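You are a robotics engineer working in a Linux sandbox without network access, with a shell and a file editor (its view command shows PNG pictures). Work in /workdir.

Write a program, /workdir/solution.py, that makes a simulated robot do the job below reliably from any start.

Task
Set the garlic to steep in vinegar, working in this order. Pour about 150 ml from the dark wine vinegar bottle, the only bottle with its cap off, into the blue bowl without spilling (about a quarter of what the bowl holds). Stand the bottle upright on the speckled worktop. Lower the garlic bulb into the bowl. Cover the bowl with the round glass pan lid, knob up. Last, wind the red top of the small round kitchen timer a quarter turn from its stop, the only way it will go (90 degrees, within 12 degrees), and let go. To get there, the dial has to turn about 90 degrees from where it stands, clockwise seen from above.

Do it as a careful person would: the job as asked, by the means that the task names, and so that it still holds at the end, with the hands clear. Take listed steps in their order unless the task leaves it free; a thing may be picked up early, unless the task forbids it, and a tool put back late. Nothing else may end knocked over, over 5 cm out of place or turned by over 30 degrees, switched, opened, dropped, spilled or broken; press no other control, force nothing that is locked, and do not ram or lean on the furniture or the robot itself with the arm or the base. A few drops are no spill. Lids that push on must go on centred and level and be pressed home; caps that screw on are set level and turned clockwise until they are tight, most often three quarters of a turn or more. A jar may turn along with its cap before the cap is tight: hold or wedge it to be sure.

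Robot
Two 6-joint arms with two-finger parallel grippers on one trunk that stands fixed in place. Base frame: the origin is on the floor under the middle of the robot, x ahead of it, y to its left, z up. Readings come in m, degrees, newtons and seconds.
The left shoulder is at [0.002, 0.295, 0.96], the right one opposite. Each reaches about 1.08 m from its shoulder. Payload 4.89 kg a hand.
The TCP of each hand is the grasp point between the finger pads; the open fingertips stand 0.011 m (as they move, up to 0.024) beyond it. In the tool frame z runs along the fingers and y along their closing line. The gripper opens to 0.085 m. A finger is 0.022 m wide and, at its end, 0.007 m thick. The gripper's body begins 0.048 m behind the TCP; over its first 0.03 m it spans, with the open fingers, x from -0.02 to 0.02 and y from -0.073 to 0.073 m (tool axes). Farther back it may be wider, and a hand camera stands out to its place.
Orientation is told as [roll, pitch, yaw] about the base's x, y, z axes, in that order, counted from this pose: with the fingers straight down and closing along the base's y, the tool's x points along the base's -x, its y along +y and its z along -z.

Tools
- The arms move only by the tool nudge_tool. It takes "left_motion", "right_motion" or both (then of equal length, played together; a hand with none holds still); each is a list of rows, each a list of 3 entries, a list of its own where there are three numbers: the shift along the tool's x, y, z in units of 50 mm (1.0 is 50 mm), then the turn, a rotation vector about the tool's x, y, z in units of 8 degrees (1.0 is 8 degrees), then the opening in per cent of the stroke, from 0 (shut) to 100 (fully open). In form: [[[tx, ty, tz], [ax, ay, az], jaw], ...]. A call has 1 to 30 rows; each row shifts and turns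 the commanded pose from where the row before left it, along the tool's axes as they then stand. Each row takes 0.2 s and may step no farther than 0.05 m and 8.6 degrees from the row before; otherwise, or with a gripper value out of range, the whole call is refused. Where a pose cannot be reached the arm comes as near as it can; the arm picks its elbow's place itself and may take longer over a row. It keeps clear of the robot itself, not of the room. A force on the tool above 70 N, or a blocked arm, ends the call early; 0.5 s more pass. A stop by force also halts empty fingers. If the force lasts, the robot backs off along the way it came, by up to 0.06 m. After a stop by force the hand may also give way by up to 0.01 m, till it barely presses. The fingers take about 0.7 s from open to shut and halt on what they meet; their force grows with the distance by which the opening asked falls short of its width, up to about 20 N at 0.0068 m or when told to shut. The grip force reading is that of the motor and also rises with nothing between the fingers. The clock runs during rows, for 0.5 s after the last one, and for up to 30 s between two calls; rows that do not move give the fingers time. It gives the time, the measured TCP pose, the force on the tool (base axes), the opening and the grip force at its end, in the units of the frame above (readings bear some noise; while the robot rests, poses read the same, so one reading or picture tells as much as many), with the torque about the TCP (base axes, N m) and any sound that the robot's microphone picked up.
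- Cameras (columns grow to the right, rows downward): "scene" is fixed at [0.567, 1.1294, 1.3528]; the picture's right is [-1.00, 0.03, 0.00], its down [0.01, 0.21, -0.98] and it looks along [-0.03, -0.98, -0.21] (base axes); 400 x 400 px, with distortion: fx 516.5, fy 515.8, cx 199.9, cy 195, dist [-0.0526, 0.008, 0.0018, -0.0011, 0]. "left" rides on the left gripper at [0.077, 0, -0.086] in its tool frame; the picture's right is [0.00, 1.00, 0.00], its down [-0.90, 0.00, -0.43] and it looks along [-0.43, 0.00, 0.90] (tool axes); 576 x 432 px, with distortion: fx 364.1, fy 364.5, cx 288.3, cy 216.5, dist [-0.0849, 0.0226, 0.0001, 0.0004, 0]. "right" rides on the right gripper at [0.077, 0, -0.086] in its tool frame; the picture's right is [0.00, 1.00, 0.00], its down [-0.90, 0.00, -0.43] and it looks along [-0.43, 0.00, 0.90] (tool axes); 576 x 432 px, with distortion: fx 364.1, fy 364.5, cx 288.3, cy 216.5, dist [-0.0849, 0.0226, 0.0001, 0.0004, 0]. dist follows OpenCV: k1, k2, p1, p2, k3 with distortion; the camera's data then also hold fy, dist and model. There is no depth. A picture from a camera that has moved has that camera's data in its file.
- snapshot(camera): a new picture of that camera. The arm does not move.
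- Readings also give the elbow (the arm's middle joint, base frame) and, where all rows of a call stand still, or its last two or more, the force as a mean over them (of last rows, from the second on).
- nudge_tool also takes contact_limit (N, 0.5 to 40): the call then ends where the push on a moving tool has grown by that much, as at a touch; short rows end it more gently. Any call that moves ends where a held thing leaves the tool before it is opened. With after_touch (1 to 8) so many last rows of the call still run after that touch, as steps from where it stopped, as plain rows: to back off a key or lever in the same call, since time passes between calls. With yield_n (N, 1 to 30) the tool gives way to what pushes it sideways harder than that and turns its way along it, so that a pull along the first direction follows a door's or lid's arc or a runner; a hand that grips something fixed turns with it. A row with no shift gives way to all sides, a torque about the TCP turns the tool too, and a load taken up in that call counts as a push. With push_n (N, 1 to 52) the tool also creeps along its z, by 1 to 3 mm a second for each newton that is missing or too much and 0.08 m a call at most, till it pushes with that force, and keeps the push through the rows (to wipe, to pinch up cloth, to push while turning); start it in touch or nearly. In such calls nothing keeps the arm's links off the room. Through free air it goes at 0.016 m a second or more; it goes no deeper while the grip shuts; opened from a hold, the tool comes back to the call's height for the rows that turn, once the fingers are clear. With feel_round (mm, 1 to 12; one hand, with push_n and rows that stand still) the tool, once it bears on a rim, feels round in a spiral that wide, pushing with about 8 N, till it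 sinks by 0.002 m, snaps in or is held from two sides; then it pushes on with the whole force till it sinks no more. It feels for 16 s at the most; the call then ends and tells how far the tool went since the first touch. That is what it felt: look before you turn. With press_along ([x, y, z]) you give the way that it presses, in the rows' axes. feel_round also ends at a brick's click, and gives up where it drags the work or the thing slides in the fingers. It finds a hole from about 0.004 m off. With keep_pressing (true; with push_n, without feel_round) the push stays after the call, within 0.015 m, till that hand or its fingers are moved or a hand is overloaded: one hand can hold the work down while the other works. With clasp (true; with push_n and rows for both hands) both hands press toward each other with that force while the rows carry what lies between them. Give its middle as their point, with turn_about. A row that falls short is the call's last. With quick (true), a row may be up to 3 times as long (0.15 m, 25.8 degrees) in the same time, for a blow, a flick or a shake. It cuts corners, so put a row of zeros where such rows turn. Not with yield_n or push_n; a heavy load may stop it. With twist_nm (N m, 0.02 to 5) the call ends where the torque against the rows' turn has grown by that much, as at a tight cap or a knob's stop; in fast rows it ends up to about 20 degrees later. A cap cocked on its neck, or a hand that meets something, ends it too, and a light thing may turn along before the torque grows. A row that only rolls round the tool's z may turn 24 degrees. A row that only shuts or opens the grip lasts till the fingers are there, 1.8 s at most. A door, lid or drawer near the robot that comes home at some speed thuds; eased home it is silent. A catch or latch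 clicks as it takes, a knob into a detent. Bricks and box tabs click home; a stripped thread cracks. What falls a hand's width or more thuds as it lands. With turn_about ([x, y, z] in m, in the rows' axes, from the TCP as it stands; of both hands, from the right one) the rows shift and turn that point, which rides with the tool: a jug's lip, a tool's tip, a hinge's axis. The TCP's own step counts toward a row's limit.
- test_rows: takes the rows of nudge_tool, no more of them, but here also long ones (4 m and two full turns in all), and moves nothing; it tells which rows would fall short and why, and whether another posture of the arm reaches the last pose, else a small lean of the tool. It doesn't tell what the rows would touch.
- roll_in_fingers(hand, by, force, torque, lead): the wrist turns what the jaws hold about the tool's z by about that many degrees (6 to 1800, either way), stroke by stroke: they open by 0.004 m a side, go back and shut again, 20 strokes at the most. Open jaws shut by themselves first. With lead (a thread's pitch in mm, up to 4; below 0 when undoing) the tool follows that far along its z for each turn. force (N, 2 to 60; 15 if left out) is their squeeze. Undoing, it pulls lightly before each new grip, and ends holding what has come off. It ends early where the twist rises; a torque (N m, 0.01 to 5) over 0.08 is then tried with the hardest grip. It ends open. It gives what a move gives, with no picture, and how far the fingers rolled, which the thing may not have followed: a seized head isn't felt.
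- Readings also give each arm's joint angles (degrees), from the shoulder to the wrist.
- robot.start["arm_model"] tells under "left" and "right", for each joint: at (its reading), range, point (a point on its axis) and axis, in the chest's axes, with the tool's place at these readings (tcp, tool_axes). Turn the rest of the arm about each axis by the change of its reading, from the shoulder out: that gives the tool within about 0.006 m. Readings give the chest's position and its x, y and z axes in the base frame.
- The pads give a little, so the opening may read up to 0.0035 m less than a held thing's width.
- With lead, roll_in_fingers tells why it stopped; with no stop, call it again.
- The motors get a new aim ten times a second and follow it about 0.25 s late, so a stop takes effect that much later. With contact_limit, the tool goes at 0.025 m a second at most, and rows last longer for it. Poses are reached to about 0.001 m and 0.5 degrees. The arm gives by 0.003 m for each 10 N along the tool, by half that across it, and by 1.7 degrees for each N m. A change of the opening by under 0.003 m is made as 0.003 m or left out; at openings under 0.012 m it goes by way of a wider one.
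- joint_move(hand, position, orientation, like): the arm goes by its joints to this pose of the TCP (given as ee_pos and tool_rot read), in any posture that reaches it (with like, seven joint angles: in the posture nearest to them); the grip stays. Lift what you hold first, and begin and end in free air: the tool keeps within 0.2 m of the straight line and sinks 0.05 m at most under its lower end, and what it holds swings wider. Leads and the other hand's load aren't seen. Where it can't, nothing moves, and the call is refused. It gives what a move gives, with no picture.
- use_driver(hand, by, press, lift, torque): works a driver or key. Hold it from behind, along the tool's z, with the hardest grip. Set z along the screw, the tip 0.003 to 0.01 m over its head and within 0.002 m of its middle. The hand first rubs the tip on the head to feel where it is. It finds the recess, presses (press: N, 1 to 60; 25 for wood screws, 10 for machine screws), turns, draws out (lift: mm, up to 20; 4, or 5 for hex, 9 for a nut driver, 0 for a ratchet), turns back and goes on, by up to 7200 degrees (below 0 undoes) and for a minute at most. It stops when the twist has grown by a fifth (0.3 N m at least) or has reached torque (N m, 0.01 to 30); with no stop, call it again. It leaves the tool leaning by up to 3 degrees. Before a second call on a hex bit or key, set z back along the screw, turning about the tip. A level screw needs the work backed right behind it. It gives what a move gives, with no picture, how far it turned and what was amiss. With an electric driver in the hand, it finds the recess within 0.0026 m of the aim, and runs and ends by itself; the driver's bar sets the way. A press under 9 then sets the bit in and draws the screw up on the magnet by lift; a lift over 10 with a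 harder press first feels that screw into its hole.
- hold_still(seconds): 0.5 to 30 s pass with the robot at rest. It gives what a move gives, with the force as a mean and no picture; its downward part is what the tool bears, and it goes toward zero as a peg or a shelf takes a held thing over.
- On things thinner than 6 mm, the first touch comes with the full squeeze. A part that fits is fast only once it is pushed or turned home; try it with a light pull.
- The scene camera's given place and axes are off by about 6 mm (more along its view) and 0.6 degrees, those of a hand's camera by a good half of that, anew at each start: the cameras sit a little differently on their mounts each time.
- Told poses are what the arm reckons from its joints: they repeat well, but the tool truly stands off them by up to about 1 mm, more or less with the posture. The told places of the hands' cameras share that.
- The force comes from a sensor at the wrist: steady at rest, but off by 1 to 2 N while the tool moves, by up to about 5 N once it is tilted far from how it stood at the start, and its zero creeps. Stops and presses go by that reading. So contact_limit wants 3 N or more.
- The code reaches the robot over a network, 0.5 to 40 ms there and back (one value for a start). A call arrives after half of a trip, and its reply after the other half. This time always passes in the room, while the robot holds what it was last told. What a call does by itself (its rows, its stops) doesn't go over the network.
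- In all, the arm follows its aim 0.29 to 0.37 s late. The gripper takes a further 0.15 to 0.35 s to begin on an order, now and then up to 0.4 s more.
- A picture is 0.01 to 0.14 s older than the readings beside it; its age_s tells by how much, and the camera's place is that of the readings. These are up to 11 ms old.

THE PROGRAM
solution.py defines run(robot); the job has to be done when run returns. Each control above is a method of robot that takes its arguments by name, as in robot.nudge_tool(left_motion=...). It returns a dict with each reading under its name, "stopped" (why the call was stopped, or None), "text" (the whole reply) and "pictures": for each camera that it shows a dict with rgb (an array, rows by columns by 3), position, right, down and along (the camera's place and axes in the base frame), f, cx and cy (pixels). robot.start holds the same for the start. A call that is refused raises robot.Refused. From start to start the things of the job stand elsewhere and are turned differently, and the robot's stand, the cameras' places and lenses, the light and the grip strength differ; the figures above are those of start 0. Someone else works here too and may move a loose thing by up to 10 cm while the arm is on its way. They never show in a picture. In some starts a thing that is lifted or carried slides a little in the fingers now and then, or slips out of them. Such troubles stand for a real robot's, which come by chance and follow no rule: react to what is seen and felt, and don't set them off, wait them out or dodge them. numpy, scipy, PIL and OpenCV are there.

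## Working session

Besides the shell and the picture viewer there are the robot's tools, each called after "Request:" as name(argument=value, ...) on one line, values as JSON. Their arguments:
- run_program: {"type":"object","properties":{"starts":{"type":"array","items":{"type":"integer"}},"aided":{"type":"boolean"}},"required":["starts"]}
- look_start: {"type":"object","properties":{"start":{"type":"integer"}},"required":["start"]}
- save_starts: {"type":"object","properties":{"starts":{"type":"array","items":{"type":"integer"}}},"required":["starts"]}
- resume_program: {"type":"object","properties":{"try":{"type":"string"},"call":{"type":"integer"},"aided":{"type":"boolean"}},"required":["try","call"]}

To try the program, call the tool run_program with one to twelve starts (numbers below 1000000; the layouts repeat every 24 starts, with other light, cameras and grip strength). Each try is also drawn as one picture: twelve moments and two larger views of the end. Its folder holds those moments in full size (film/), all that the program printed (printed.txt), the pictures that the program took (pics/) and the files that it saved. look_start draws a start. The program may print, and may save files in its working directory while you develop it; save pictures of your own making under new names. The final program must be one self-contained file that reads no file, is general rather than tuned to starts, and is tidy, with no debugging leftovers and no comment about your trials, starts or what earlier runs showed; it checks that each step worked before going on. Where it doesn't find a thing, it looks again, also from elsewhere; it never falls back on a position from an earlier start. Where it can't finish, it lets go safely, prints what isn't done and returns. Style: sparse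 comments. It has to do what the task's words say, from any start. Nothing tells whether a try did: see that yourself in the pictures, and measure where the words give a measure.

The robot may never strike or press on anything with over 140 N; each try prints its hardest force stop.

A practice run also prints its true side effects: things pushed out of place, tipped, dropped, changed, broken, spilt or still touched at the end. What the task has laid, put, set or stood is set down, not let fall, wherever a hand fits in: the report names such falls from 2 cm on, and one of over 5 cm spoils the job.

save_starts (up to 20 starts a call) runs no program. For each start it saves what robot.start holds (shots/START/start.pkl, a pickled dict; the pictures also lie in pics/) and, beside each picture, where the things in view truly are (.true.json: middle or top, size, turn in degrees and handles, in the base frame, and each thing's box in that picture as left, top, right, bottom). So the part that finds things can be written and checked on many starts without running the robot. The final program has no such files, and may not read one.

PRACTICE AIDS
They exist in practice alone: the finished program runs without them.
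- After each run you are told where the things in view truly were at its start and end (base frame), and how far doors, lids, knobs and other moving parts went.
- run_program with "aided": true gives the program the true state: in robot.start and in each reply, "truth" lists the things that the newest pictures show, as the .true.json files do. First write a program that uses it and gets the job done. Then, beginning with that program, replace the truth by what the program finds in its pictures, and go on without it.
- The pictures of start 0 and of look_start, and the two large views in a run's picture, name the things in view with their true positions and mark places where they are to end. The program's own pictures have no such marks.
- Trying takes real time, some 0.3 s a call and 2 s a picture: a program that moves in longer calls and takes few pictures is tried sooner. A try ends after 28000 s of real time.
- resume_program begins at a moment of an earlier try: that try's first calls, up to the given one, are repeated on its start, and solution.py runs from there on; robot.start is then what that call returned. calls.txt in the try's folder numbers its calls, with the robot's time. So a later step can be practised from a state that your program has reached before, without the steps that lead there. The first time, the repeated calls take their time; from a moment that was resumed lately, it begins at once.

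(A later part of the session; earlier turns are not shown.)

```bash
cd /workdir && cat dev/p6_job.py
```

```text
# The job

MILLILITRES, AFTERFLOW = 150, 12
ENOUGH = MILLILITRES - AFTERFLOW
STEEPEST = 105
WIND_DEGREES = 92

# Tool poses as position, heading, dip and roll.
LEFT_REST = (.48, .3, 1.28), 0, 90, 180
LEFT_REST_FLIPPED = (.55, .25, 1.26), -25, 25, 0
RIGHT_REST = (.4, -.4, 1.29), 0, 90, 180
RIGHT_TOUR = [((.47, -.2, 1.27), 35, 90, 180), ((.46, -.27, 1.25), 10, 68, 150), ((.46, -.36, 1.27), 0, 90, 180),
              ((.44, -.46, 1.27), -10, 90, 180), ((.42, -.36, 1.26), -40, 90, 180)]
LEFT_TOUR = [((.6, .2, 1.26), -50, 90, 180), ((.52, 0, 1.26), 0, 90, 180), ((.66, .06, 1.27), -30, 70, 90),
             ((.72, .06, 1.27), -60, 55, 0), ((.6, .15, 1.27), -30, 70, 90)]
LEFT_TOUR_FLIPPED = [LEFT_REST_FLIPPED, ((.55, .03, 1.24), -12, 22, 0)]


def pose(position, *angles):
    return np.array(position), aim(*angles)


class Job:
    def __init__(self, robot):
        readings = dict(robot.start)
        self.arms = self.left, self.right = Arm(robot, readings, 'left'), Arm(robot, readings, 'right')
        self.things = Bottle(), Bowl(), Garlic(), Lid(), Timer()
        self.bottle, self.bowl, self.garlic, self.lid, self.timer = self.things
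        self.plan = self.top = self.empty_bowl = None
        self.taken_from = {}
        self.poured = self.wound = 0.

    # Looking

    def tour(self, arm, stops, shift):
        views = []
        for position, *angles in stops:
            arm.go(*pose(np.add(position, shift), *angles))
            views.append(arm.look())
        return views

    def survey(self):
        """Find the worktop, the free space and the five things."""
        views = []
        self.left.go(*pose(*LEFT_REST))
        for shift in ((0, 0, 0), (-.04, .04, .01), (-.03, -.04, .01)):
            self.set_wrist(flipped=False)
            views += self.tour(self.right, RIGHT_TOUR, shift)
            self.right.go(*pose(*RIGHT_REST))
            upright = self.tour(self.left, LEFT_TOUR, shift)
            self.left.go(*pose(*LEFT_REST))
            self.set_wrist(flipped=True)
            views += upright + self.tour(self.left, LEFT_TOUR_FLIPPED, shift)
            self.top, mounts = calibrate(views, self.top or worktop_height(*upright[:2]))
            for arm in self.arms:
                arm.mount = mounts[arm.side]
            everywhere = at(map_points(5).reshape(-1, 2), self.top)
            for thing in self.things:
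                score, foot = thing.best_fit(views, self.places_for(thing, everywhere))
                DBG('survey', thing.name, round(score, 2), foot, truth=thing)
                if score > thing.sure:
                    thing.foot = foot
            for view in views:
                view.edge_images.clear()
            missing = [thing.name for thing in self.things if thing.foot is None]
            if not missing:
                self.plan = Planner(Room(views, self.top, self.things), self.things, self.arms)
                DBG('room', self.top, mounts, room=self.plan.room)
                return
            self.left.go(*pose(*LEFT_REST_FLIPPED))
        raise Trouble('not found: ' + ', '.join(missing))

    def places_for(self, thing, places):
        """Those of the places that no other thing takes up."""
        for other in self.things:
            if other is not thing and other.foot is not None and abs(other.foot[2] - places[0, 2]) < .005:
                places = places[apart(places, other.foot) > min(other.radii[0], thing.radii[0])]
        return places

    def spot(self, thing, views, reach=.12):
        """Where near its last place the views show a thing, or None."""
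        feet = self.places_for(thing, patch(thing.foot, reach, .004))
        if thing.foot[2] > self.top + .005:
            feet = np.vstack([feet, self.places_for(thing, patch(at(thing.foot, self.top), reach + .05, .004))])
        score, foot = thing.best_fit(views, feet)
        home_score, home = thing.best_fit(views, patch(thing.foot, .004, .002))
        DBG('spot', thing.name, len(views), round(score, 2), foot, 'moved', (1e3 * apart(foot, thing.foot)).round(1), 'home', round(home_score, 2), truth=thing)
        if home_score > max(.6 * thing.sure, .8 * score):
            return home
        return foot if score > thing.sure else None

    def in_place(self, thing, view):
        """Where a view shows a thing, if that is about its last place; else None."""
        foot = self.spot(thing, [view])
        return foot if foot is not None and np.linalg.norm(foot - thing.foot) < .008 else None

    def search(self, arm, thing):
        """Look for a thing from several places; till it is found, the arms keep wide of it."""
        views = []
        arm.lost, thing.doubt = thing, .06
        while len(views) < 10:
            self.travel(arm, self.plan.vantage(arm, thing, views))
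            views.append(arm.look())
            foot = self.spot(thing, views[-4:], min(.06 + .05 * len(views), .36)) if len(views) > 1 else None
            if foot is not None:
                arm.lost, thing.doubt, thing.foot = None, 0., foot
                return
        raise Trouble(f'the {thing.name} cannot be found')

    def confirm(self, arm, thing):
        """Bring a thing's place up to date; gives the view if it was where it was expected."""
        view = arm.look()
        foot = self.in_place(thing, view)
        if foot is None:
            return self.search(arm, thing)
        thing.foot = foot
        return view

    def close_in(self, arm, thing, choose, short):
        """Come along a chosen reach to a distance short of its end, watching that the thing stays in place."""
        settled = False
        for _ in range(5):
            reach, before = choose(), thing.foot
            self.line_up(arm, reach)
            length = np.linalg.norm(reach.way)
            for part in np.linspace(1, short / length, int((length - short) / .03) + 2):
                self.approach(arm, reach.position + part * reach.way, reach, thing)
                if self.in_place(thing, arm.look()) is None and not settled:
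                    break
            else:
                return reach
            self.back_out(arm, reach, thing)
            settled = apart(thing.foot, before) < .005
        raise Setback(f'the {thing.name} does not stay in place')

    # Moving

    def travel(self, arm, joints):
        pace = dict(stride=.024, swing=5.) if arm.held else {}
        arm.follow(*self.plan.route(arm, joints), **pace)

    def line_up(self, arm, reach):
        try:
            self.travel(arm, reach.joints[0])
        except Setback:
            self.plan.failed.append(reach)
            raise

    def approach(self, arm, position, reach, thing):
        """Feel forward along a reach towards a thing."""
        if np.linalg.norm(arm.position - position) > .002:
            touched = arm.go(position, reach.axes, stride=.006, contact_limit=4)
            if touched and np.linalg.norm(arm.position - position) > .004:
                self.plan.failed.append(reach)
                self.back_out(arm, reach, thing)
                raise Setback(f'the hand met something on its way to the {thing.name}')

    def back_out(self, arm, reach, thing):
        arm.go(reach.position + reach.way, stride=.015)
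        self.search(arm, thing)

    def rest(self, arm):
        flipped = arm.joints[4] < 0
        position, axes = pose(*(RIGHT_REST if arm is self.right else LEFT_REST_FLIPPED if flipped else LEFT_REST))
        if np.linalg.norm(arm.position - position) > .01:
            self.travel(arm, arm.solve(position[None], axes[None], FLIPPED_WRIST if flipped else UPRIGHT_WRIST)[0][0])

    def set_wrist(self, flipped):
        """The left wrist is flipped to grip from the side and upright to grip from above."""
        if (self.left.joints[4] < 0) != flipped:
            if self.plan:
                self.rest(self.left)
            self.left.change_posture(*pose(*(LEFT_REST_FLIPPED if flipped else LEFT_REST)),
                                     FLIPPED_WRIST if flipped else UPRIGHT_WRIST)

    def grasp(self, arm, thing, choose, opening, widths, short):
        """Close the fingers on a thing; gives the reach by which they came."""
        arm.jaw = opening
        reach = self.close_in(arm, thing, choose, short)
        DBG('grasp', thing.name, 'gap', round(reach.gap, 4), 'q', reach.joints[-1].round(0), truth=thing)
        self.approach(arm, reach.position, reach, thing)
        arm.grip(0.)
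        DBG('  opening', arm.reading('opening'), 'F', arm.reading('contact_force'), 'off', 1e3 * (arm.position - reach.position))
        if not widths[0] < arm.reading('opening') < widths[1]:
            arm.grip(opening)
            self.back_out(arm, reach, thing)
            raise Setback(f'the fingers missed the {thing.name}')
        return reach

    def pick_up(self, thing, choose, opening, widths, short, lift):
        arm = self.left
        reach = self.grasp(arm, thing, choose, opening, widths, short)
        arm.held = Held(thing, arm.axes.T @ (thing.foot - arm.position), arm.axes.T, arm.reading('opening'))
        self.taken_from[thing] = thing.foot
        arm.go(arm.position + lift * UP, stride=.008)
        DBG('  lifted', arm.reading('opening'), 'F', arm.reading('contact_force'), 'M', arm.reading('moment'), truth=thing)
        return reach

    def settle(self, thing):
        """Expect a thing that has left the hand on what lies under it."""
        on_bowl = {self.garlic: self.bowl.inner_heights[0], self.lid: self.bowl.heights[-1]}.get(thing, 0)
        thing.foot = at(thing.foot, self.top + on_bowl * (apart(thing.foot, self.bowl.foot) < .07))

    def lower(self, reach, early):
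        """Lower the held thing till it bears; gives by how much it did so too soon, which may be up to early."""
        arm, thing = self.left, self.left.held.thing
        if np.linalg.norm(reach.way) > .05:
            self.approach(arm, reach.position + .03 * UP, reach, self.bowl)
        touched = arm.go(reach.position - .014 * UP, reach.axes, stride=.003, contact_limit=4)
        above = arm.position[2] - reach.position[2]
        DBG('set down', thing.name, touched, 'above', round(above, 4), 'F', arm.reading('contact_force'))
        if not touched or above > early:
            self.plan.failed.append(reach)
            arm.go(reach.position + reach.way, stride=.015)
            raise Setback(f'the {thing.name} did not come to rest where it should')
        return above

    def release(self, opening):
        arm = self.left
        self.settle(arm.held.thing)
        arm.held = None
        arm.grip(opening)
        arm.go(arm.position - .11 * arm.axes[:, 2], stride=.015)

    # The steps

    def holds(self, thing):
        return self.left.held is not None and self.left.held.thing is thing

    def take_bottle(self):
        if not self.holds(self.bottle):
            self.pick_up(self.bottle, lambda: self.plan.bottle_grips(self.left, self.bottle),
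                         STROKE, widths=(.07, .082), short=.058, lift=.045)

    def watch_bowl(self):
        """Bring the right camera over the bowl; gives its view."""
        for _ in range(4):
            self.travel(self.right, self.plan.watch(self.right, self.bowl))
            view = self.confirm(self.right, self.bowl)
            if view:
                return view
        raise Setback('the bowl does not stay in place')

    def hold_changed(self, view):
        """Measure how the bottle has turned and slid between the fingers; tells whether it has."""
        arm, held = self.left, self.left.held
        lean, slide = choices(np.arange(-24, 25), np.arange(-.008, .033, .002))
        leaning = turn(np.outer(np.radians(lean), (0, 1, 0)))
        axes = leaning @ held.axes
        feet = leaning @ held.foot - slide[:, None] * axes[..., 2]
        scores = self.bottle.pose_likeness(view, arm.position + feet @ arm.axes.T, arm.axes @ axes)
        best = scores.argmax()
        changed = scores[best] > max(.1, 1.25 * scores[(abs(lean) <= 3) & (abs(slide) < .003)].max())
        DBG('hold', lean[best], slide[best].round(3), scores[best].round(2), scores[(abs(lean) <= 3) & (abs(slide) < .003)].max().round(2), changed, truth=self.bottle)
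        if changed:
            arm.held = held._replace(foot=feet[best], axes=axes[best])
        return changed

    def present_bottle(self):
        """Hold the bottle upright beside the bowl; gives the poses of the pour and a view of both."""
        for _ in range(5):
            place = self.bowl.foot
            poses, joints = self.plan.pour(self.left, self.bowl)
            self.travel(self.left, joints)
            view = self.watch_bowl()
            if apart(self.bowl.foot, place) < .008 and not self.hold_changed(view):
                return poses, view
        raise Setback('the bowl or the bottle does not stay in place')

    def pour(self):
        if self.poured > ENOUGH:
            return
        self.watch_bowl()
        self.take_bottle()
        poses, view = self.present_bottle()
        if self.poured == 0:
            self.empty_bowl = view, self.bowl.foot
        self.bottle.dark_to = .13
        try:
            self.top_up(poses, self.dose(poses))
        finally:
            if self.left.held:
                self.tip(poses, 0)

    def tip(self, poses, tilt, swing=3.5):
        arm = self.left
        now = np.degrees(np.arccos(min((arm.axes @ arm.held.axes)[2, 2], 1)))
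        arm.follow(*poses(np.linspace(now, tilt, 21)[1:]), stride=.015, swing=swing)

    def gauge(self):
        """The millilitres seen in the bowl."""
        view = self.right.look()
        score, foot = self.bowl.best_fit([view], patch(self.bowl.foot, .012, .004))
        if score < .6 * self.bowl.sure or apart(foot, self.bowl.foot) > .008:
            raise Setback('the bowl has left its place')
        self.poured = self.bowl.contents(view, *self.empty_bowl)
        return self.poured

    def dose(self, poses):
        """Tip the bottle by the level seen in the bowl till about enough is in it; gives the last tilt."""
        arm, tilt = self.left, 60.
        times, levels = [arm.readings['time']], [self.gauge()]
        self.tip(poses, tilt)
        while tilt < STEEPEST:
            times.append(arm.readings['time'])
            levels.append(self.gauge())
            flow, level = np.polyfit(np.subtract(times[-3:], times[-1]), levels[-3:], 1)
            DBG('  tilt', round(tilt, 1), 'ml', round(levels[-1], 1), 'flow', round(flow, 1), 't', times[-1], 'fit', round(level, 1))
            if level + np.clip(flow, 0, 8) + AFTERFLOW > MILLILITRES:
                return tilt
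            wanted = np.clip((MILLILITRES - level) / 5, 5, 12)
            tilt += 1.5 if levels[-1] < levels[0] + 2 else np.clip(.08 * (wanted - flow), -1, .8)
            if arm.rows(*poses([tilt])):
                raise Setback('the hand met something while pouring')
        raise Trouble('the bottle has run dry')

    def top_up(self, poses, tilt):
        """Waves blur the level: stop the stream, let them settle and add what is missing in dashes."""
        before = None
        while tilt < STEEPEST:
            self.tip(poses, tilt - 14)
            self.left.call('hold_still', seconds=5)
            level = self.gauge()
            DBG('poured', round(level, 1), 'tilt', round(tilt, 1))
            if level > ENOUGH:
                return
            if before is not None and level < before + 8:
                tilt += .4
            before = level
            self.tip(poses, tilt, swing=1.5)
            self.left.call('hold_still', seconds=1)
        raise Trouble('the bottle has run dry')

    def stand_bottle(self):
        arm, bottle = self.left, self.bottle
        leeway = .0035
        while self.holds(bottle):
            self.present_bottle()
            self.rest(self.right)
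            reach = self.plan.bottle_stand(arm, bottle, self.bowl, self.garlic, self.lid, self.taken_from[bottle])
            self.travel(arm, reach.joints[0])
            early = self.lower(reach, .025)
            if early < leeway:
                self.release(STROKE)
            else:
                # The bottle has shifted in the fingers and may lean: have another look at it.
                arm.held = arm.held._replace(foot=arm.held.foot - early * arm.held.axes[:, 2])
                arm.go(reach.position + reach.way, stride=.015)
                leeway *= 2
        self.confirm(arm, bottle)

    def add_garlic(self):
        arm, garlic, bowl = self.left, self.garlic, self.bowl
        self.set_wrist(flipped=False)
        if not self.holds(garlic) and apart(garlic.foot, bowl.foot) > .05:
            reach = self.pick_up(garlic, lambda: best_reach(*self.plan.garlic_grips(arm, garlic)),
                                 GARLIC_OPENING, widths=(.036, .061), short=.05, lift=.012)
            arm.go(reach.position + .7 * reach.way + .006 * UP, stride=.015)
        if self.holds(garlic):
            reach = self.close_in(arm, bowl, lambda: best_reach(*self.plan.garlic_drops(arm, garlic, bowl)), .07)
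            self.lower(reach, .022)
            self.release(arm.held.width + .014)
        self.confirm(arm, garlic)
        if apart(garlic.foot, bowl.foot) > .05:
            raise Setback('the garlic is not in the bowl')

    def cover_bowl(self):
        arm, lid, bowl = self.left, self.lid, self.bowl

        def grips():
            dip = self.plan.lid_dip(arm, lid, bowl)
            return best_reach(*self.plan.lid_reaches(arm, lid, lid.foot, dip, 0, [bowl]))

        def covers():
            rim = bowl.foot + bowl.heights[-1] * UP
            return best_reach(*self.plan.carries(arm, rim, UPRIGHT_WRIST, [bowl, self.garlic], leeway=.004))

        if not self.holds(lid):
            self.pick_up(lid, grips, LID_OPENING, widths=(.03, .047), short=.03, lift=.032)
        self.lower(self.close_in(arm, bowl, covers, .02), .02)
        self.release(LID_OPENING)
        self.confirm(arm, lid)
        self.confirm(arm, bowl)
        if np.linalg.norm(lid.foot - bowl.foot - bowl.heights[-1] * UP) > .01:
            raise Setback('the lid does not sit on the bowl')

    def wind_timer(self):
        """Wind the dial, in two strokes where there is no room for one."""
        self.rest(self.left)
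        for _ in range(5):
            angle = WIND_DEGREES - self.wound
            if abs(angle) < 6:
                return
            cramped = angle > 50 and self.plan.timer_grips(self.right, self.timer, angle)[0].gaps.max() < .008
            self.turn_dial(angle / 2 if cramped else angle)
        raise Setback('the dial does not follow the hand')

    def turn_dial(self, angle):
        arm, timer = self.right, self.timer
        reach = self.grasp(arm, timer, lambda: best_reach(*self.plan.timer_grips(arm, timer, angle)),
                           TIMER_OPENING, widths=(.055, .067), short=.025)
        gripped, start = arm.look(), arm.axes
        steps = np.r_[np.zeros(7), np.linspace(0, -angle, int(abs(angle) / 5) + 2), -angle]
        axes = turn(np.outer(np.radians(steps), UP)) @ start
        pads = arm.position + PAD_DEPTH * start[:, 2]
        arm.rows(pads - PAD_DEPTH * axes[..., 2], axes, push_n=9, press_along=(-start[2]).tolist())
        turned = -np.degrees(start @ turn_between(start, arm.axes))[2]
        slip = timer.slip(gripped, arm.look())
        DBG('wound', arm.readings['stopped'], turned, slip, 'F', arm.reading('contact_force'), 'M', arm.reading('moment'), truth=timer)
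        self.wound += turned - slip
        arm.grip(TIMER_OPENING)
        arm.go(reach.position + reach.way, stride=.015)

    def clear_hands(self):
        for arm in self.arms:
            self.rest(arm)

    def put_back(self):
        """Let go of the held thing where it stands or, if it hangs, where it was taken from."""
        arm, thing = self.left, self.left.held.thing
        if not arm.go(arm.position - .008 * UP, stride=.003, contact_limit=4):
            like = FLIPPED_WRIST if arm.joints[4] < 0 else UPRIGHT_WRIST
            reach = best_reach(*self.plan.carries(arm, self.taken_from[thing] + .05 * UP, like))
            self.travel(arm, reach.joints[0])
            arm.go(reach.position - .065 * UP, reach.axes, stride=.003, contact_limit=4)
        self.release(GARLIC_OPENING if thing is self.garlic else STROKE)

    def recover(self):
        """After a setback a doubtful hold is given up, and what is lost is looked for."""
        hand = self.left
        if hand.held:
            hand.grip(0.)
            if hand.held.loose:
                self.put_back()
        elif hand.lost and hand.jaw == 0:
            self.settle(hand.lost)
            hand.go(hand.position - .08 * hand.axes[:, 2], stride=.015)
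            hand.grip(GARLIC_OPENING)
        for arm in self.arms:
            if arm.lost:
                self.search(arm, arm.lost)

    def attempt(self, step):
        for failures in itertools.count():
            try:
                if failures:
                    self.recover()
                return step()
            except Setback as setback:
                print(f'{step.__name__}: {setback}')
                if failures == 6:
                    raise

    def let_go(self):
        if self.left.held:
            self.put_back()
        if self.plan:
            self.clear_hands()


def run(robot):
    job = Job(robot)
    steps = [('find the things', job.survey), ('pour the vinegar', job.pour), ('stand the bottle', job.stand_bottle),
             ('lower the garlic into the bowl', job.add_garlic), ('cover the bowl', job.cover_bowl),
             ('wind the timer', job.wind_timer), ('clear the hands', job.clear_hands)]
    for index, (_, step) in enumerate(steps):
        try:
            job.attempt(step)
        except Trouble as trouble:
            print(f'Stopped: {trouble}. Not done: ' + ', '.join(name for name, _ in steps[index:]))
            try:
                job.let_go()
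            except Trouble as further:
                print(f'Could not clear the hands: {further}')
            return
    print(f'Done: about {job.poured:.0f} ml poured, timer wound by {job.wound:.0f} degrees')
```

```bash
cd /workdir && cat dev/p0_head.py dev/p4_arm.py; cat dev/s.sh
```

```text
"""Pour vinegar into the bowl, add the garlic, cover the bowl and wind the timer."""
import collections
import functools
import itertools

import cv2
import numpy as np
from scipy import ndimage
from scipy.optimize import least_squares
from scipy.spatial.transform import Rotation, Slerp

UP = np.array([0., 0., 1.])

# The part of the room that is mapped: its corner and its size in 1 mm cells.
MAP_CORNER = np.array([.28, -.72])
MAP_CELLS = (800, 1000)


class Trouble(Exception):
    """The job cannot go on."""


class Setback(Trouble):
    """A step went wrong and may be tried again."""


# Geometry

def turn(vector):
    return Rotation.from_rotvec(vector).as_matrix()


def turn_between(a, b):
    """Rotation vector, in the axes of a, that takes a to b."""
    return Rotation.from_matrix(np.swapaxes(a, -1, -2) @ b).as_rotvec()


def aim(heading, dip, roll=180):
    """Tool axes that point to a compass heading and dip below level; at roll 0 the camera is on top."""
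    angles = np.stack(np.broadcast_arrays(heading, 90 + np.asarray(dip), np.asarray(roll) + 180), -1)
    return Rotation.from_euler('ZYZ', angles, degrees=True).as_matrix()


def bearing(degrees):
    angle = np.radians(degrees)
    return np.stack([np.cos(angle), np.sin(angle), np.zeros_like(angle)], -1)


def at(xy, z):
    xy = np.asarray(xy, float)[..., :2]
    return np.concatenate([xy, np.broadcast_to(z, xy.shape[:-1])[..., None]], -1)


def apart(a, b):
    """Level distance."""
    return np.linalg.norm((a - b)[..., :2], axis=-1)


def choices(*values):
    """All combinations of these values, one array for each."""
    return [grid.ravel() for grid in np.meshgrid(*values, indexing='ij')]


def patch(centre, reach, step):
    """Points of a level grid within reach of a centre."""
    line = np.arange(-(reach // step), reach // step + 1) * step
    grid = at(np.stack(choices(line, line), -1), 0.)
    return centre + grid[np.linalg.norm(grid, axis=1) <= reach]


def ring(feet, radius, height, count=48):
    return feet[..., None, :] + radius * bearing(np.arange(count) * 360 / count) + height * UP


def ramp(value, low, high):
    return np.clip((value - low) / (high - low), 0, 1)


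def map_points(step=1):
    cells = np.mgrid[:MAP_CELLS[0]:step, :MAP_CELLS[1]:step]
    return np.moveaxis(cells, 0, -1) / 1000 + MAP_CORNER


def blur(image, sigma):
    return cv2.GaussianBlur(image, (0, 0), sigma)


def disc(radius):
    return cv2.getStructuringElement(cv2.MORPH_ELLIPSE, (2 * radius + 1,) * 2)


# The arms

UPRIGHT_WRIST = np.array([0., 0, 90, 90, 90, 0])
FLIPPED_WRIST = np.array([0., 0, 90, -20, -70, 0])
STROKE = .085
TOOL_DOWN = np.diag([-1., 1., -1.])
CAMERA_PLACE, CAMERA_SIGHT = np.array([.077, 0, -.086]), np.array([-.43, 0, .9])

Held = collections.namedtuple('Held', 'thing foot axes width loose', defaults=[False])


def hand_shape(opening):
    """Spheres (x, y, z, radius) in tool axes that cover the hand."""
    half = opening / 2
    tip = np.interp(opening, (.04, .052, .066, .085), (.023, .021, .018, .011))
    levels = np.array([-.09, -.076, -.065, -.055, -.046, -.038, -.026, -.012, 0, tip])
    backs = np.interp(levels, (-.09, -.046, -.038, -.01), (.069, half + .036, half + .034, half + .008))
    widths = np.interp(levels, (-.026, -.012), (.015, .011))
    spheres = [(edge * x, side * y, z, 0) for x, y, z in zip(widths, backs, levels)
               for edge in (-1, 0, 1) for side in (-1, 1)]
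    spheres += [(0, 0, z, .04) for z in np.arange(-.105, -.29, -.025)]
    spheres += [(0, 0, -.07, .025), (.08, 0, -.095, .024), (.05, 0, -.1, .02), (-.04, 0, -.097, .024)]
    return np.array(spheres)


class Arm:
    def __init__(self, robot, readings, side):
        self.robot, self.readings, self.side = robot, readings, side
        model = robot.start['arm_model'][side]
        self.moving = np.ptp(model['range'], axis=1) > 0
        self.zero, self.range, self.points, self.spins = (
            np.array(model[key], float)[self.moving] for key in ('at', 'range', 'point', 'axis'))
        self.spins /= np.linalg.norm(self.spins, axis=1, keepdims=True)
        self.points += robot.start['chest position']
        self.tool = np.add(model['tcp'], robot.start['chest position']), np.transpose(model['tool_axes'])
        self.mount = np.zeros(6)
        self.jaw = STROKE
        self.held = self.lost = None

    def reading(self, name):
        return np.array(self.readings[f'{self.side}_{name}'], float)

    @property
    def position(self):
        return self.reading('ee_pos')

    @property
    def axes(self):
        return Rotation.from_euler('xyz', self.reading('tool_rot'), degrees=True).as_matrix() @ TOOL_DOWN

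    @property
    def joints(self):
        return self.reading('joint angles')[self.moving]

    def forward(self, joints):
        """The tool's positions and axes, and the joints' points and axes, for rows of joint angles."""
        rotation, shift = np.tile(np.eye(3), (len(joints), 1, 1)), np.zeros((len(joints), 3))
        points, spins = [], []
        for angles, point, spin in zip(np.radians(joints - self.zero).T, self.points, self.spins):
            points.append(rotation @ point + shift)
            spins.append(rotation @ spin)
            rotation = rotation @ turn(angles[:, None] * spin)
            shift = points[-1] - rotation @ point
        return rotation @ self.tool[0] + shift, rotation @ self.tool[1], np.stack(points, 1), np.stack(spins, 1)

    def solve(self, positions, axes, like):
        """Joint angles for rows of poses in a posture like this one, and which of them the arm can take."""
        joints = np.array(np.broadcast_to(like, (len(positions), 6)))
        for _ in range(40):
            tool, tool_axes, points, spins = self.forward(joints)
            error = np.hstack([positions - tool, .3 * np.cross(tool_axes[..., 2], axes[..., 2])])
            fingers = tool_axes[:, None, :, 2]
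            motion = np.concatenate([np.cross(spins, tool[:, None] - points),
                                     .3 * np.cross(fingers, np.cross(spins, fingers))], 2)[:, :5]
            step = np.linalg.solve(motion @ motion.swapaxes(1, 2) + 1e-4 * np.eye(5), motion @ error[..., None])[..., 0]
            joints[:, :5] += np.degrees(step / np.maximum(1, abs(step).max(1, keepdims=True) / .25))
            if abs(error).max() < 1e-4:
                break
        roll = np.degrees((tool_axes @ turn_between(tool_axes, axes)[..., None])[..., 0] * spins[:, 5]).sum(1)
        joints[:, 5] = (joints[:, 5] + roll + 180) % 360 - 180
        bend = joints[:, 4] * np.sign(np.asarray(like)[..., 4])
        within = ((joints > self.range[:, 0] + 8) & (joints < self.range[:, 1] - 8)).all(1)
        return joints, within & (abs(error).max(1) < 1e-3) & (bend > 22) & (bend < 142) & (joints[:, 2] > 18)

    def shape(self, opening=None):
        """Spheres in tool axes that cover the hand and what it holds."""
        if not self.held:
            return hand_shape(opening or self.jaw)
        return holding_shape(self.held)

    def spheres(self, joints, shape):
        """Centres and radii of the spheres that cover a shape at the tool, the wrist and the forearm."""
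        tool, axes, points, _ = self.forward(joints)
        elbow, forearm, wrist = points[:, 2], points[:, 3], points[:, 4]
        links = np.stack([wrist, forearm, forearm + (forearm - wrist) / 4, forearm + (elbow - forearm) / 4], 1)
        return np.hstack([tool[:, None] + shape[:, :3] @ axes.swapaxes(1, 2), links]), np.r_[shape[:, 3], [.05] * 4]

    def look(self):
        picture = self.robot.snapshot(camera=self.side)['pictures'][self.side]
        return View(picture, self.side, self.reading('opening'), self.mount)

    def call(self, tool, **arguments):
        try:
            self.readings.update(getattr(self.robot, tool)(**arguments))
        except self.robot.Refused as refusal:
            raise Setback(f'a move was refused: {refusal}') from refusal
        if self.held:
            self.check_hold()
        return self.readings['stopped']

    def check_hold(self):
        thing, opening = self.held.thing, self.reading('opening')
        thing.foot = self.position + self.axes @ self.held.foot
        if opening < .005:
            self.held, self.lost = None, thing
            raise Setback(f'the {thing.name} slipped out')
        if opening < self.held.width - .005:
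            self.held = self.held._replace(width=opening, loose=True)
            raise Setback(f'the {thing.name} is slipping')

    def rows(self, positions, axes, **options):
        """Go through these poses, one to a row; tells why the arm stopped early, if it did."""
        before = np.vstack([self.position, positions[:-1]]), np.concatenate([[self.axes], axes[:-1]])
        shifts = np.einsum('nij,ni->nj', before[1], positions - before[0]) / .05
        turns = np.degrees(turn_between(before[1], axes)) / 8
        rows = [[shift.tolist(), spin.tolist(), 100 * self.jaw / STROKE] for shift, spin in zip(shifts, turns)]
        return self.call('nudge_tool', **{f'{self.side}_motion': rows}, **options)

    def follow(self, positions, axes, stride=.036, swing=7., **options):
        """Go along a path with a gentle start and end; tells whether a touch that was asked for ended it."""
        positions, axes = np.vstack([self.position, positions]), np.concatenate([[self.axes], axes])
        effort = np.maximum(np.linalg.norm(np.diff(positions, axis=0), axis=1) / stride,
                            np.degrees(np.linalg.norm(turn_between(axes[:-1], axes[1:]), axis=1)) / swing)
        effort = np.r_[0, np.cumsum(effort + 1e-6)]
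        turning = Slerp(effort, Rotation.from_matrix(axes))
        ends = np.linspace(0, effort[-1], int(effort[-1] // 25) + 2)
        for first, last in zip(ends, ends[1:]):
            count = int(last - first) + (3 if last - first > 2 else 2)
            speed = np.minimum(1, np.minimum(np.arange(1, count + 1), np.arange(count, 0, -1)) / 3)
            marks = np.minimum(first + (last - first) * np.r_[np.cumsum(speed) / speed.sum(), 1], last)
            along = np.column_stack([np.interp(marks, effort, values) for values in positions.T])
            stopped = self.rows(along, turning(marks).as_matrix(), **options)
            if stopped and options.get('contact_limit'):
                return True
            if stopped or np.linalg.norm(self.position - along[-1]) > .012:
                raise Setback(f'the {self.side} arm was held up: {stopped or "out of reach"}')
        return False

    def go(self, position, axes=None, **options):
        return self.follow(np.array([position], float), [self.axes if axes is None else axes], **options)

    def grip(self, opening):
        self.jaw = opening
        self.rows(self.position[None], self.axes[None])

    def change_posture(self, position, axes, like):
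        joints = np.zeros(len(self.moving))
        joints[self.moving] = self.solve(position[None], axes[None], like)[0][0]
        angles = Rotation.from_matrix(axes @ TOOL_DOWN).as_euler('xyz', degrees=True)
        self.call('joint_move', hand=self.side, position=position.tolist(), orientation=angles.tolist(),
                  like=joints.tolist())
        self.call('hold_still', seconds=.5)


def holding_shape(held):
    shell = held.foot + held.thing.shell() @ held.axes.T
    return np.vstack([hand_shape(held.width), np.pad(shell, ((0, 0), (0, 1)))])
#!/bin/bash
# summary of dev runs: s.sh 010
for d in /workdir/runs/$1_*; do echo "== $(basename $d) $(grep -E 'weigh' $d/dbg.txt | tr -d '[]' | awk '{z[NR]=$NF} END{printf "dW %.1f", z[2]-z[1]}') $(grep -E '\] poured' $d/dbg.txt | awk '{printf "ml %.0f",$3}') survey $(grep survey $d/dbg.txt | awk '{printf "%s ",$4}') gaps $(grep -E 'grasp' $d/dbg.txt | awk '{printf "%s ",$5}') pour $(grep 'pour plan' $d/dbg.txt | awk '{printf "%s ",$8}') minroute $(grep route $d/dbg.txt | awk '{print $6}' | sort -g | head -1) above $(grep 'set down' $d/dbg.txt | awk '{printf "%s ",$7}') searches $(grep -cE 'spot [a-z]+ 2 ' $d/dbg.txt)"; grep PRINT $d/dbg.txt | grep -vE "Done|cpu" | cut -c1-140; done
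```

```bash
cd /workdir && cat dev/p5_plan.py
```

```text
# Planning

Reaches = collections.namedtuple('Reaches', 'positions axes ways joints gaps')
Reach = collections.namedtuple('Reach', 'position axes way joints gap')
GARLIC_OPENING, LID_OPENING, TIMER_OPENING = .064, .062, .076
PAD_DEPTH = .012
BOTTLE_GRIP_DIP, BOTTLE_GRIP_HEIGHT = 20, .096


def shortfall(gap):
    return (np.maximum(ROOMY - gap, 0) / ROOMY) ** 2


def best_reach(reaches, dislike=0.):
    best = np.argmin(shortfall(reaches.gaps) + dislike)
    if reaches.gaps[best] < -ROOMY:
        raise Setback('there is no room for the hand')
    return Reach(*(values[best] for values in reaches))


class Planner:
    """Chooses poses and paths that keep clear of the room, the things and the other arm."""

    def __init__(self, room, things, arms):
        self.room, self.things, self.arms = room, things, arms
        self.failed = []

    def gaps(self, arm, joints, shape, ignore=()):
        """The least clearance at each set of joint angles."""
        centres, radii = arm.spheres(joints.reshape(-1, 6), shape)
        gap = self.room.gap(centres)
        for thing in self.things:
            if thing not in ignore and not (arm.held and arm.held.thing is thing):
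                gap = np.minimum(gap, thing.gap(centres))
        gap = (gap - radii).min(1)
        other, = (each for each in self.arms if each is not arm)
        (others,), other_radii = other.spheres(other.joints[None], np.array([[0, 0, -.06, .08], [0, 0, -.2, .05]]))
        for centre, radius in zip(others, other_radii):
            gap = np.minimum(gap, (np.linalg.norm(centres - centre, axis=-1) - radii).min(1) - radius)
        return gap.reshape(joints.shape[:-1])

    def sweeps(self, arm, positions, axes, shape, like, ignore=()):
        """Joint angles along short paths (path, pose, ...) and each path's least clearance."""
        joints, able = arm.solve(positions.reshape(-1, 3), axes.reshape(-1, 3, 3), like)
        joints = joints.reshape(len(positions), -1, 6)
        able = able.reshape(len(positions), -1).all(1) & (abs(np.diff(joints, axis=1)) < 60).all((1, 2))
        gaps = np.full(len(positions), -1.)
        if able.any():
            gaps[able] = self.gaps(arm, joints[able], shape, ignore).min(1)
        return joints, gaps

    def reaches(self, arm, positions, axes, ways, shape, like, ignore=()):
        """Straight moves that end at these poses; a way leads from the pose back to where its move begins."""
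        ways = np.broadcast_to(ways, positions.shape)
        line = positions[:, None] + ways[:, None] * np.array([1, .7, .45, .25, .1, 0])[:, None]
        joints, gaps = self.sweeps(arm, line, np.repeat(axes[:, None], 6, 1), shape, like, ignore)
        for reach in self.failed:
            alike = np.linalg.norm(turn_between(axes, reach.axes), axis=1) < .3
            gaps -= .015 * (alike & (np.linalg.norm(positions - reach.position, axis=1) < .02))
        return Reaches(positions, axes, ways, joints, gaps)

    def route(self, arm, goal):
        """Poses that lead to these joint angles by a short way with room to spare."""
        start = arm.solve(arm.position[None], arm.axes[None], arm.joints)[0][0]
        stages = start + np.outer([0, 0, .5, 1, 1], goal - start)
        places, axes = arm.forward(stages)[:2]
        detours = np.vstack([np.zeros(3), ring(np.zeros(3), .05, 0, 8), ring(np.zeros(3), .11, 0, 8)])
        heights, detour = choices(self.room.top + np.array([0, .15, .2, .25, .29, .33]), range(len(detours)))
        corners = np.tile(places, (len(heights), 1, 1))
        corners[:, 2, :2] = (places[0, :2] + places[4, :2]) / 2 + detours[detour, :2]
        corners[:, 1:4, 2] = np.maximum(corners[:, 1:4, 2], heights[:, None])
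        joints, able = arm.solve(corners.reshape(-1, 3), np.tile(axes, (len(heights), 1, 1)),
                                 np.tile(stages, (len(heights), 1)))
        joints, able = joints.reshape(-1, 5, 6), able.reshape(-1, 5)[:, 1:4].all(1)
        joints = np.concatenate([[start + np.outer(np.linspace(0, 1, 5), goal - start)],
                                 joints[able & (abs(joints - stages) < 90).all((1, 2))]])
        marks = np.r_[np.linspace(0, 1, 5)[:-1], np.linspace(1, 3, 27)[:-1], np.linspace(3, 4, 5)]
        weights = np.array([np.interp(marks, range(5), unit) for unit in np.eye(5)]).T
        paths = weights @ joints
        tool = arm.forward(paths.reshape(-1, 6))[0].reshape(len(paths), -1, 3)
        steps = np.linalg.norm(np.diff(tool, axis=1), axis=2)
        gaps = self.gaps(arm, paths, arm.shape())
        travel = steps + abs(np.diff(paths[..., 5], axis=1)) / 600
        cost = (travel * 25 * shortfall(gaps[:, 1:] - .008) + steps).sum(1)
        best = cost.argmin()
        DBG('route', arm.side, len(paths), 'gap', gaps[best].min().round(4), 'ends', gaps[best][[0, -1]].round(4), 'len', steps[best].sum().round(2), 'zmax', tool[best, :, 2].max().round(3))
        if gaps[best].min() < min(gaps[best, 0], gaps[best, -1], 0) - .02:
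            raise Setback(f'there is no free way for the {arm.side} hand')
        return arm.forward(paths[best, 1:])[:2]

    def vantage(self, arm, thing, views):
        """Joint angles from which the camera has a new view of a thing; the hand keeps its tilt."""
        target = thing.foot + .4 * thing.heights[-1] * UP
        yaw, distance, side = choices(np.radians(np.arange(-60, 61, 15)), (.27, .32, .37, .42), (-.06, 0, .06))
        axes = turn(np.outer(yaw, UP)) @ arm.axes
        eyes = target - distance[:, None] * (axes @ CAMERA_SIGHT) + side[:, None] * axes[..., 1] - .03 * axes[..., 0]
        positions = eyes - axes @ CAMERA_PLACE
        joints, gaps = self.sweeps(arm, positions[:, None], axes[:, None], arm.shape(), arm.joints)
        sight = eyes[:, None] + (target + .01 * UP - eyes)[:, None] * np.linspace(0, 1, 20)[:, None]
        cost = 4 * shortfall(gaps - .01) + 3 * (self.room.gap(sight) < 0).mean(1) + distance + .1 * abs(yaw)
        cost += abs(joints[:, 0, 5] - arm.joints[5]) > 120
        for view in views:
            cost += ramp(np.linalg.norm(eyes - view.position, axis=1), .14, 0)
        if gaps[cost.argmin()] < 0:
            raise Setback('there is no place to look from')
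        return joints[cost.argmin(), 0]

    def bottle_grips(self, arm, bottle):
        heading = np.arange(-70., 11, 5)
        axes = aim(heading, BOTTLE_GRIP_DIP, 0)
        positions = bottle.foot + BOTTLE_GRIP_HEIGHT * UP - .002 * bearing(heading)
        reaches = self.reaches(arm, positions, axes, -.11 * axes[..., 2], hand_shape(STROKE), FLIPPED_WRIST, [bottle])
        return best_reach(reaches, abs(heading + 25) / 400)

    def pour_poses(self, arm, bowl, heading, lift, aside, tilts):
        """Tool poses that tip the held bottle to the right of the heading, with its lip over the bowl."""
        tilts = np.asarray(tilts, float)
        ahead, spout = bearing(heading), bearing(heading - 90)
        upright = arm.held.axes.T
        upright = turn(UP * (np.radians(heading) - np.arctan2(upright[1, 2], upright[0, 2]))) @ upright
        tipping = turn(np.outer(np.radians(tilts), ahead))
        axes = tipping @ upright
        lips = axes @ arm.held.foot + tipping @ (arm.held.thing.heights[-1] * UP + .012 * spout)
        shape = arm.shape()
        lowest = (axes[:, 2] @ shape[:, :3].T - shape[:, 3]).min(1)
        early = ramp(tilts, 50, 0)
        positions = bowl.foot + aside * ahead - np.outer(.015 + .12 * early, spout) - lips
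        return at(positions, bowl.foot[2] + bowl.heights[-1] + lift + .02 * early - lowest), axes

    def pour(self, arm, bowl):
        """The poses by tilt of the best way to pour, and the joint angles at which it begins."""
        heading, lift, aside = choices(np.arange(-55., -4, 5), (-.02, -.01, 0, .01, .025, .04, .06), (0, -.012))
        tilts = np.arange(0, 101, 10)
        poses = [self.pour_poses(arm, bowl, *option, tilts) for option in zip(heading, lift, aside)]
        joints, gaps = self.sweeps(arm, *map(np.array, zip(*poses)), arm.shape(), FLIPPED_WRIST)
        best = np.argmin(shortfall(gaps) + 8 * lift + 8 * abs(aside) + abs(heading + 25) / 400)
        DBG('pour plan', heading[best], lift[best], aside[best], 'gap', gaps[best].round(4), joints[best, [0, 8]].round(0))
        if gaps[best] < -ROOMY:
            raise Setback('there is no room to pour')
        return functools.partial(self.pour_poses, arm, bowl, heading[best], lift[best], aside[best]), joints[best, 0]

    def watch(self, arm, bowl):
        """Joint angles from which the camera looks into the bowl and, past it, at the bottle that pours."""
        heading, back, height = choices((40, 48, 56, 64), (.09, .11, .13), (.3, .32, .34))
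        positions = bowl.foot - back[:, None] * bearing(heading) + np.outer(height, UP)
        joints, gaps = self.sweeps(arm, positions[:, None], aim(heading, 78)[:, None], arm.shape(), UPRIGHT_WRIST)
        best = np.argmin(shortfall(gaps - .01) + back + height + abs(heading - 56) / 300)
        DBG('watch', heading[best], back[best], height[best], gaps[best].round(4), joints[best, 0].round(0))
        return joints[best, 0]

    def garlic_reaches(self, arm, foot, dips, distance, ignore):
        heading, dip, roll = choices(np.arange(-90, 61, 10), dips, np.arange(0, 360, 10))
        axes = aim(heading, dip, roll)
        level = abs(axes[:, 2, 1]) < .2
        axes = axes[level]
        positions = foot + .022 * UP - .009 * axes[..., 2]
        shape = hand_shape(GARLIC_OPENING)
        reaches = self.reaches(arm, positions, axes, -distance * axes[..., 2], shape, UPRIGHT_WRIST, ignore)
        return reaches, abs(dip[level] - 75) / 300 + abs(reaches.joints[:, 0, 5]) / 2000 + abs(axes[:, 2, 1]) / 2

    def garlic_grips(self, arm, garlic, ignore=()):
        return self.garlic_reaches(arm, garlic.foot, (45, 52, 60, 68, 76, 84), .12, [garlic, *ignore])

    def garlic_drops(self, arm, garlic, bowl, ignore=()):
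        return self.garlic_reaches(arm, bowl.foot + .008 * UP, (70, 77, 84), .125, [garlic, bowl, *ignore])

    def lid_reaches(self, arm, lid, foot, dip, lift, ignore):
        axes = aim(np.arange(-120., 91, 10), dip)
        held = Held(lid, -axes[0].T @ (.052 * UP - .008 * axes[0, :, 2]), axes[0].T, LID_OPENING)
        ways = lift * UP if lift else -.11 * axes[..., 2]
        shape = holding_shape(held) if lift else hand_shape(LID_OPENING)
        reaches = self.reaches(arm, foot - axes @ held.foot, axes, ways, shape, UPRIGHT_WRIST, [lid, *ignore])
        return reaches, abs(reaches.joints[:, 0, 5]) / 2000

    def lid_dip(self, arm, lid, bowl, ignore=()):
        """The steepest hand that can both take the lid and put it on the bowl."""
        def cost(dip):
            take = self.lid_reaches(arm, lid, lid.foot, dip, 0, [bowl, *ignore])[0]
            put = self.lid_reaches(arm, lid, bowl.foot + bowl.heights[-1] * UP, dip, .04, [bowl, *ignore])[0]
            return shortfall(take.gaps.max()) + shortfall(put.gaps.max()) - dip / 200
        return min((80, 72, 64), key=cost)

    def carries(self, arm, foot, like, ignore=(), leeway=0.):
        """Moves that lower the held thing, level, onto a place; the hand may point any way."""
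        shifts = patch(np.zeros(3), leeway + 1e-6, .002)
        yaw, shift = choices(np.radians(np.arange(-180, 180, 10)), range(len(shifts)))
        axes = turn(np.outer(yaw, UP)) @ arm.held.axes.T
        positions = foot + shifts[shift] - axes @ arm.held.foot
        reaches = self.reaches(arm, positions, axes, .04 * UP, arm.shape(), like, ignore)
        swing = abs(reaches.joints[:, 0] - arm.joints).max(1)
        return reaches, swing / 1000 + 70 * np.linalg.norm(shifts[shift], axis=1)

    def bottle_stand(self, arm, bottle, bowl, garlic, lid, home):
        """Where to stand the bottle: on bare worktop and out of the way of the later steps."""
        places = self.room.bare_places(max(bottle.radii))
        shell = places[:, None] + bottle.shell()
        gap = self.room.gap(shell)
        for thing in self.things:
            if thing is not bottle:
                gap = np.minimum(gap, thing.gap(shell))
        usable = (gap.min(1) > .003) & (apart(places, home) < .35)
        places, cost = places[usable], shortfall(gap.min(1)[usable]) + .3 * apart(places[usable], home)
        rim = bowl.foot + bowl.heights[-1] * UP
        dip = self.lid_dip(arm, lid, bowl, [bottle])
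        later = [(*self.garlic_grips(arm, garlic), GARLIC_OPENING),
                 (*self.garlic_drops(arm, garlic, bowl), GARLIC_OPENING),
                 (*self.lid_reaches(arm, lid, lid.foot, dip, 0, []), LID_OPENING),
                 (*self.lid_reaches(arm, lid, rim, dip, .04, [bowl]), LID_OPENING)]
        for reaches, dislike, opening in later:
            good = np.argsort(shortfall(reaches.gaps) + dislike)[:120]
            centres, radii = arm.spheres(reaches.joints[good].reshape(-1, 6), hand_shape(opening))
            for index, place in enumerate(places):
                gaps = (bottle.gap(centres, place) - radii).reshape(len(good), -1).min(1)
                cramped = shortfall(np.minimum(gaps, reaches.gaps[good])) + .3 * shortfall(gaps)
                cost[index] += 2 * (cramped + dislike[good]).min()
        passing = apart(places[:, None], np.linspace(lid.foot, rim, 12)) - max(lid.radii) - max(bottle.radii)
        cost += shortfall(passing[:, 0]) + shortfall(passing[:, -1]) + .3 * ramp(passing.min(1), ROOMY, 0)
        options = []
        for index in np.argsort(cost)[:25]:
            reaches, dislike = self.carries(arm, places[index], FLIPPED_WRIST)
            ways = -.11 * reaches.axes[..., 2]
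            leaving = self.reaches(arm, reaches.positions, reaches.axes, ways, hand_shape(STROKE), FLIPPED_WRIST)
            reaches = reaches._replace(gaps=np.minimum(reaches.gaps, leaving.gaps))
            options.append((cost[index] + (shortfall(reaches.gaps) + dislike).min(), index, reaches, dislike))
        if not options:
            raise Setback('there is no bare place for the bottle')
        DBG('stand', len(places), places[min(options)[1]], 'cost', round(min(options)[0], 2), 'best before reach', cost.min().round(2))
        return best_reach(*min(options)[2:])

    def timer_grips(self, arm, timer, angle):
        """A grip on the dial from which the hand can turn it by this angle; the hand leans where space is short."""
        heading, dip = choices(np.arange(-60., 151, 10), (90, 80, 70, 60))
        turning = np.stack([aim(heading - angle * part, dip) for part in np.linspace(0, 1, 7)], 1)
        height = .049 + .003 * np.cos(np.radians(dip))
        positions = timer.foot + height[:, None, None] * UP - PAD_DEPTH * turning[..., 2]
        shape, axes = hand_shape(TIMER_OPENING), turning[:, 0]
        reaches = self.reaches(arm, positions[:, 0], axes, -.08 * axes[..., 2], shape, UPRIGHT_WRIST, [timer])
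        gaps = self.sweeps(arm, positions, turning, shape, UPRIGHT_WRIST, [timer])[1]
        DBG('timer gaps', np.minimum(reaches.gaps, gaps).reshape(-1, 4).max(0))
        return reaches._replace(gaps=np.minimum(reaches.gaps, gaps)), abs(heading - angle / 2) / 300 + (90 - dip) / 100
```

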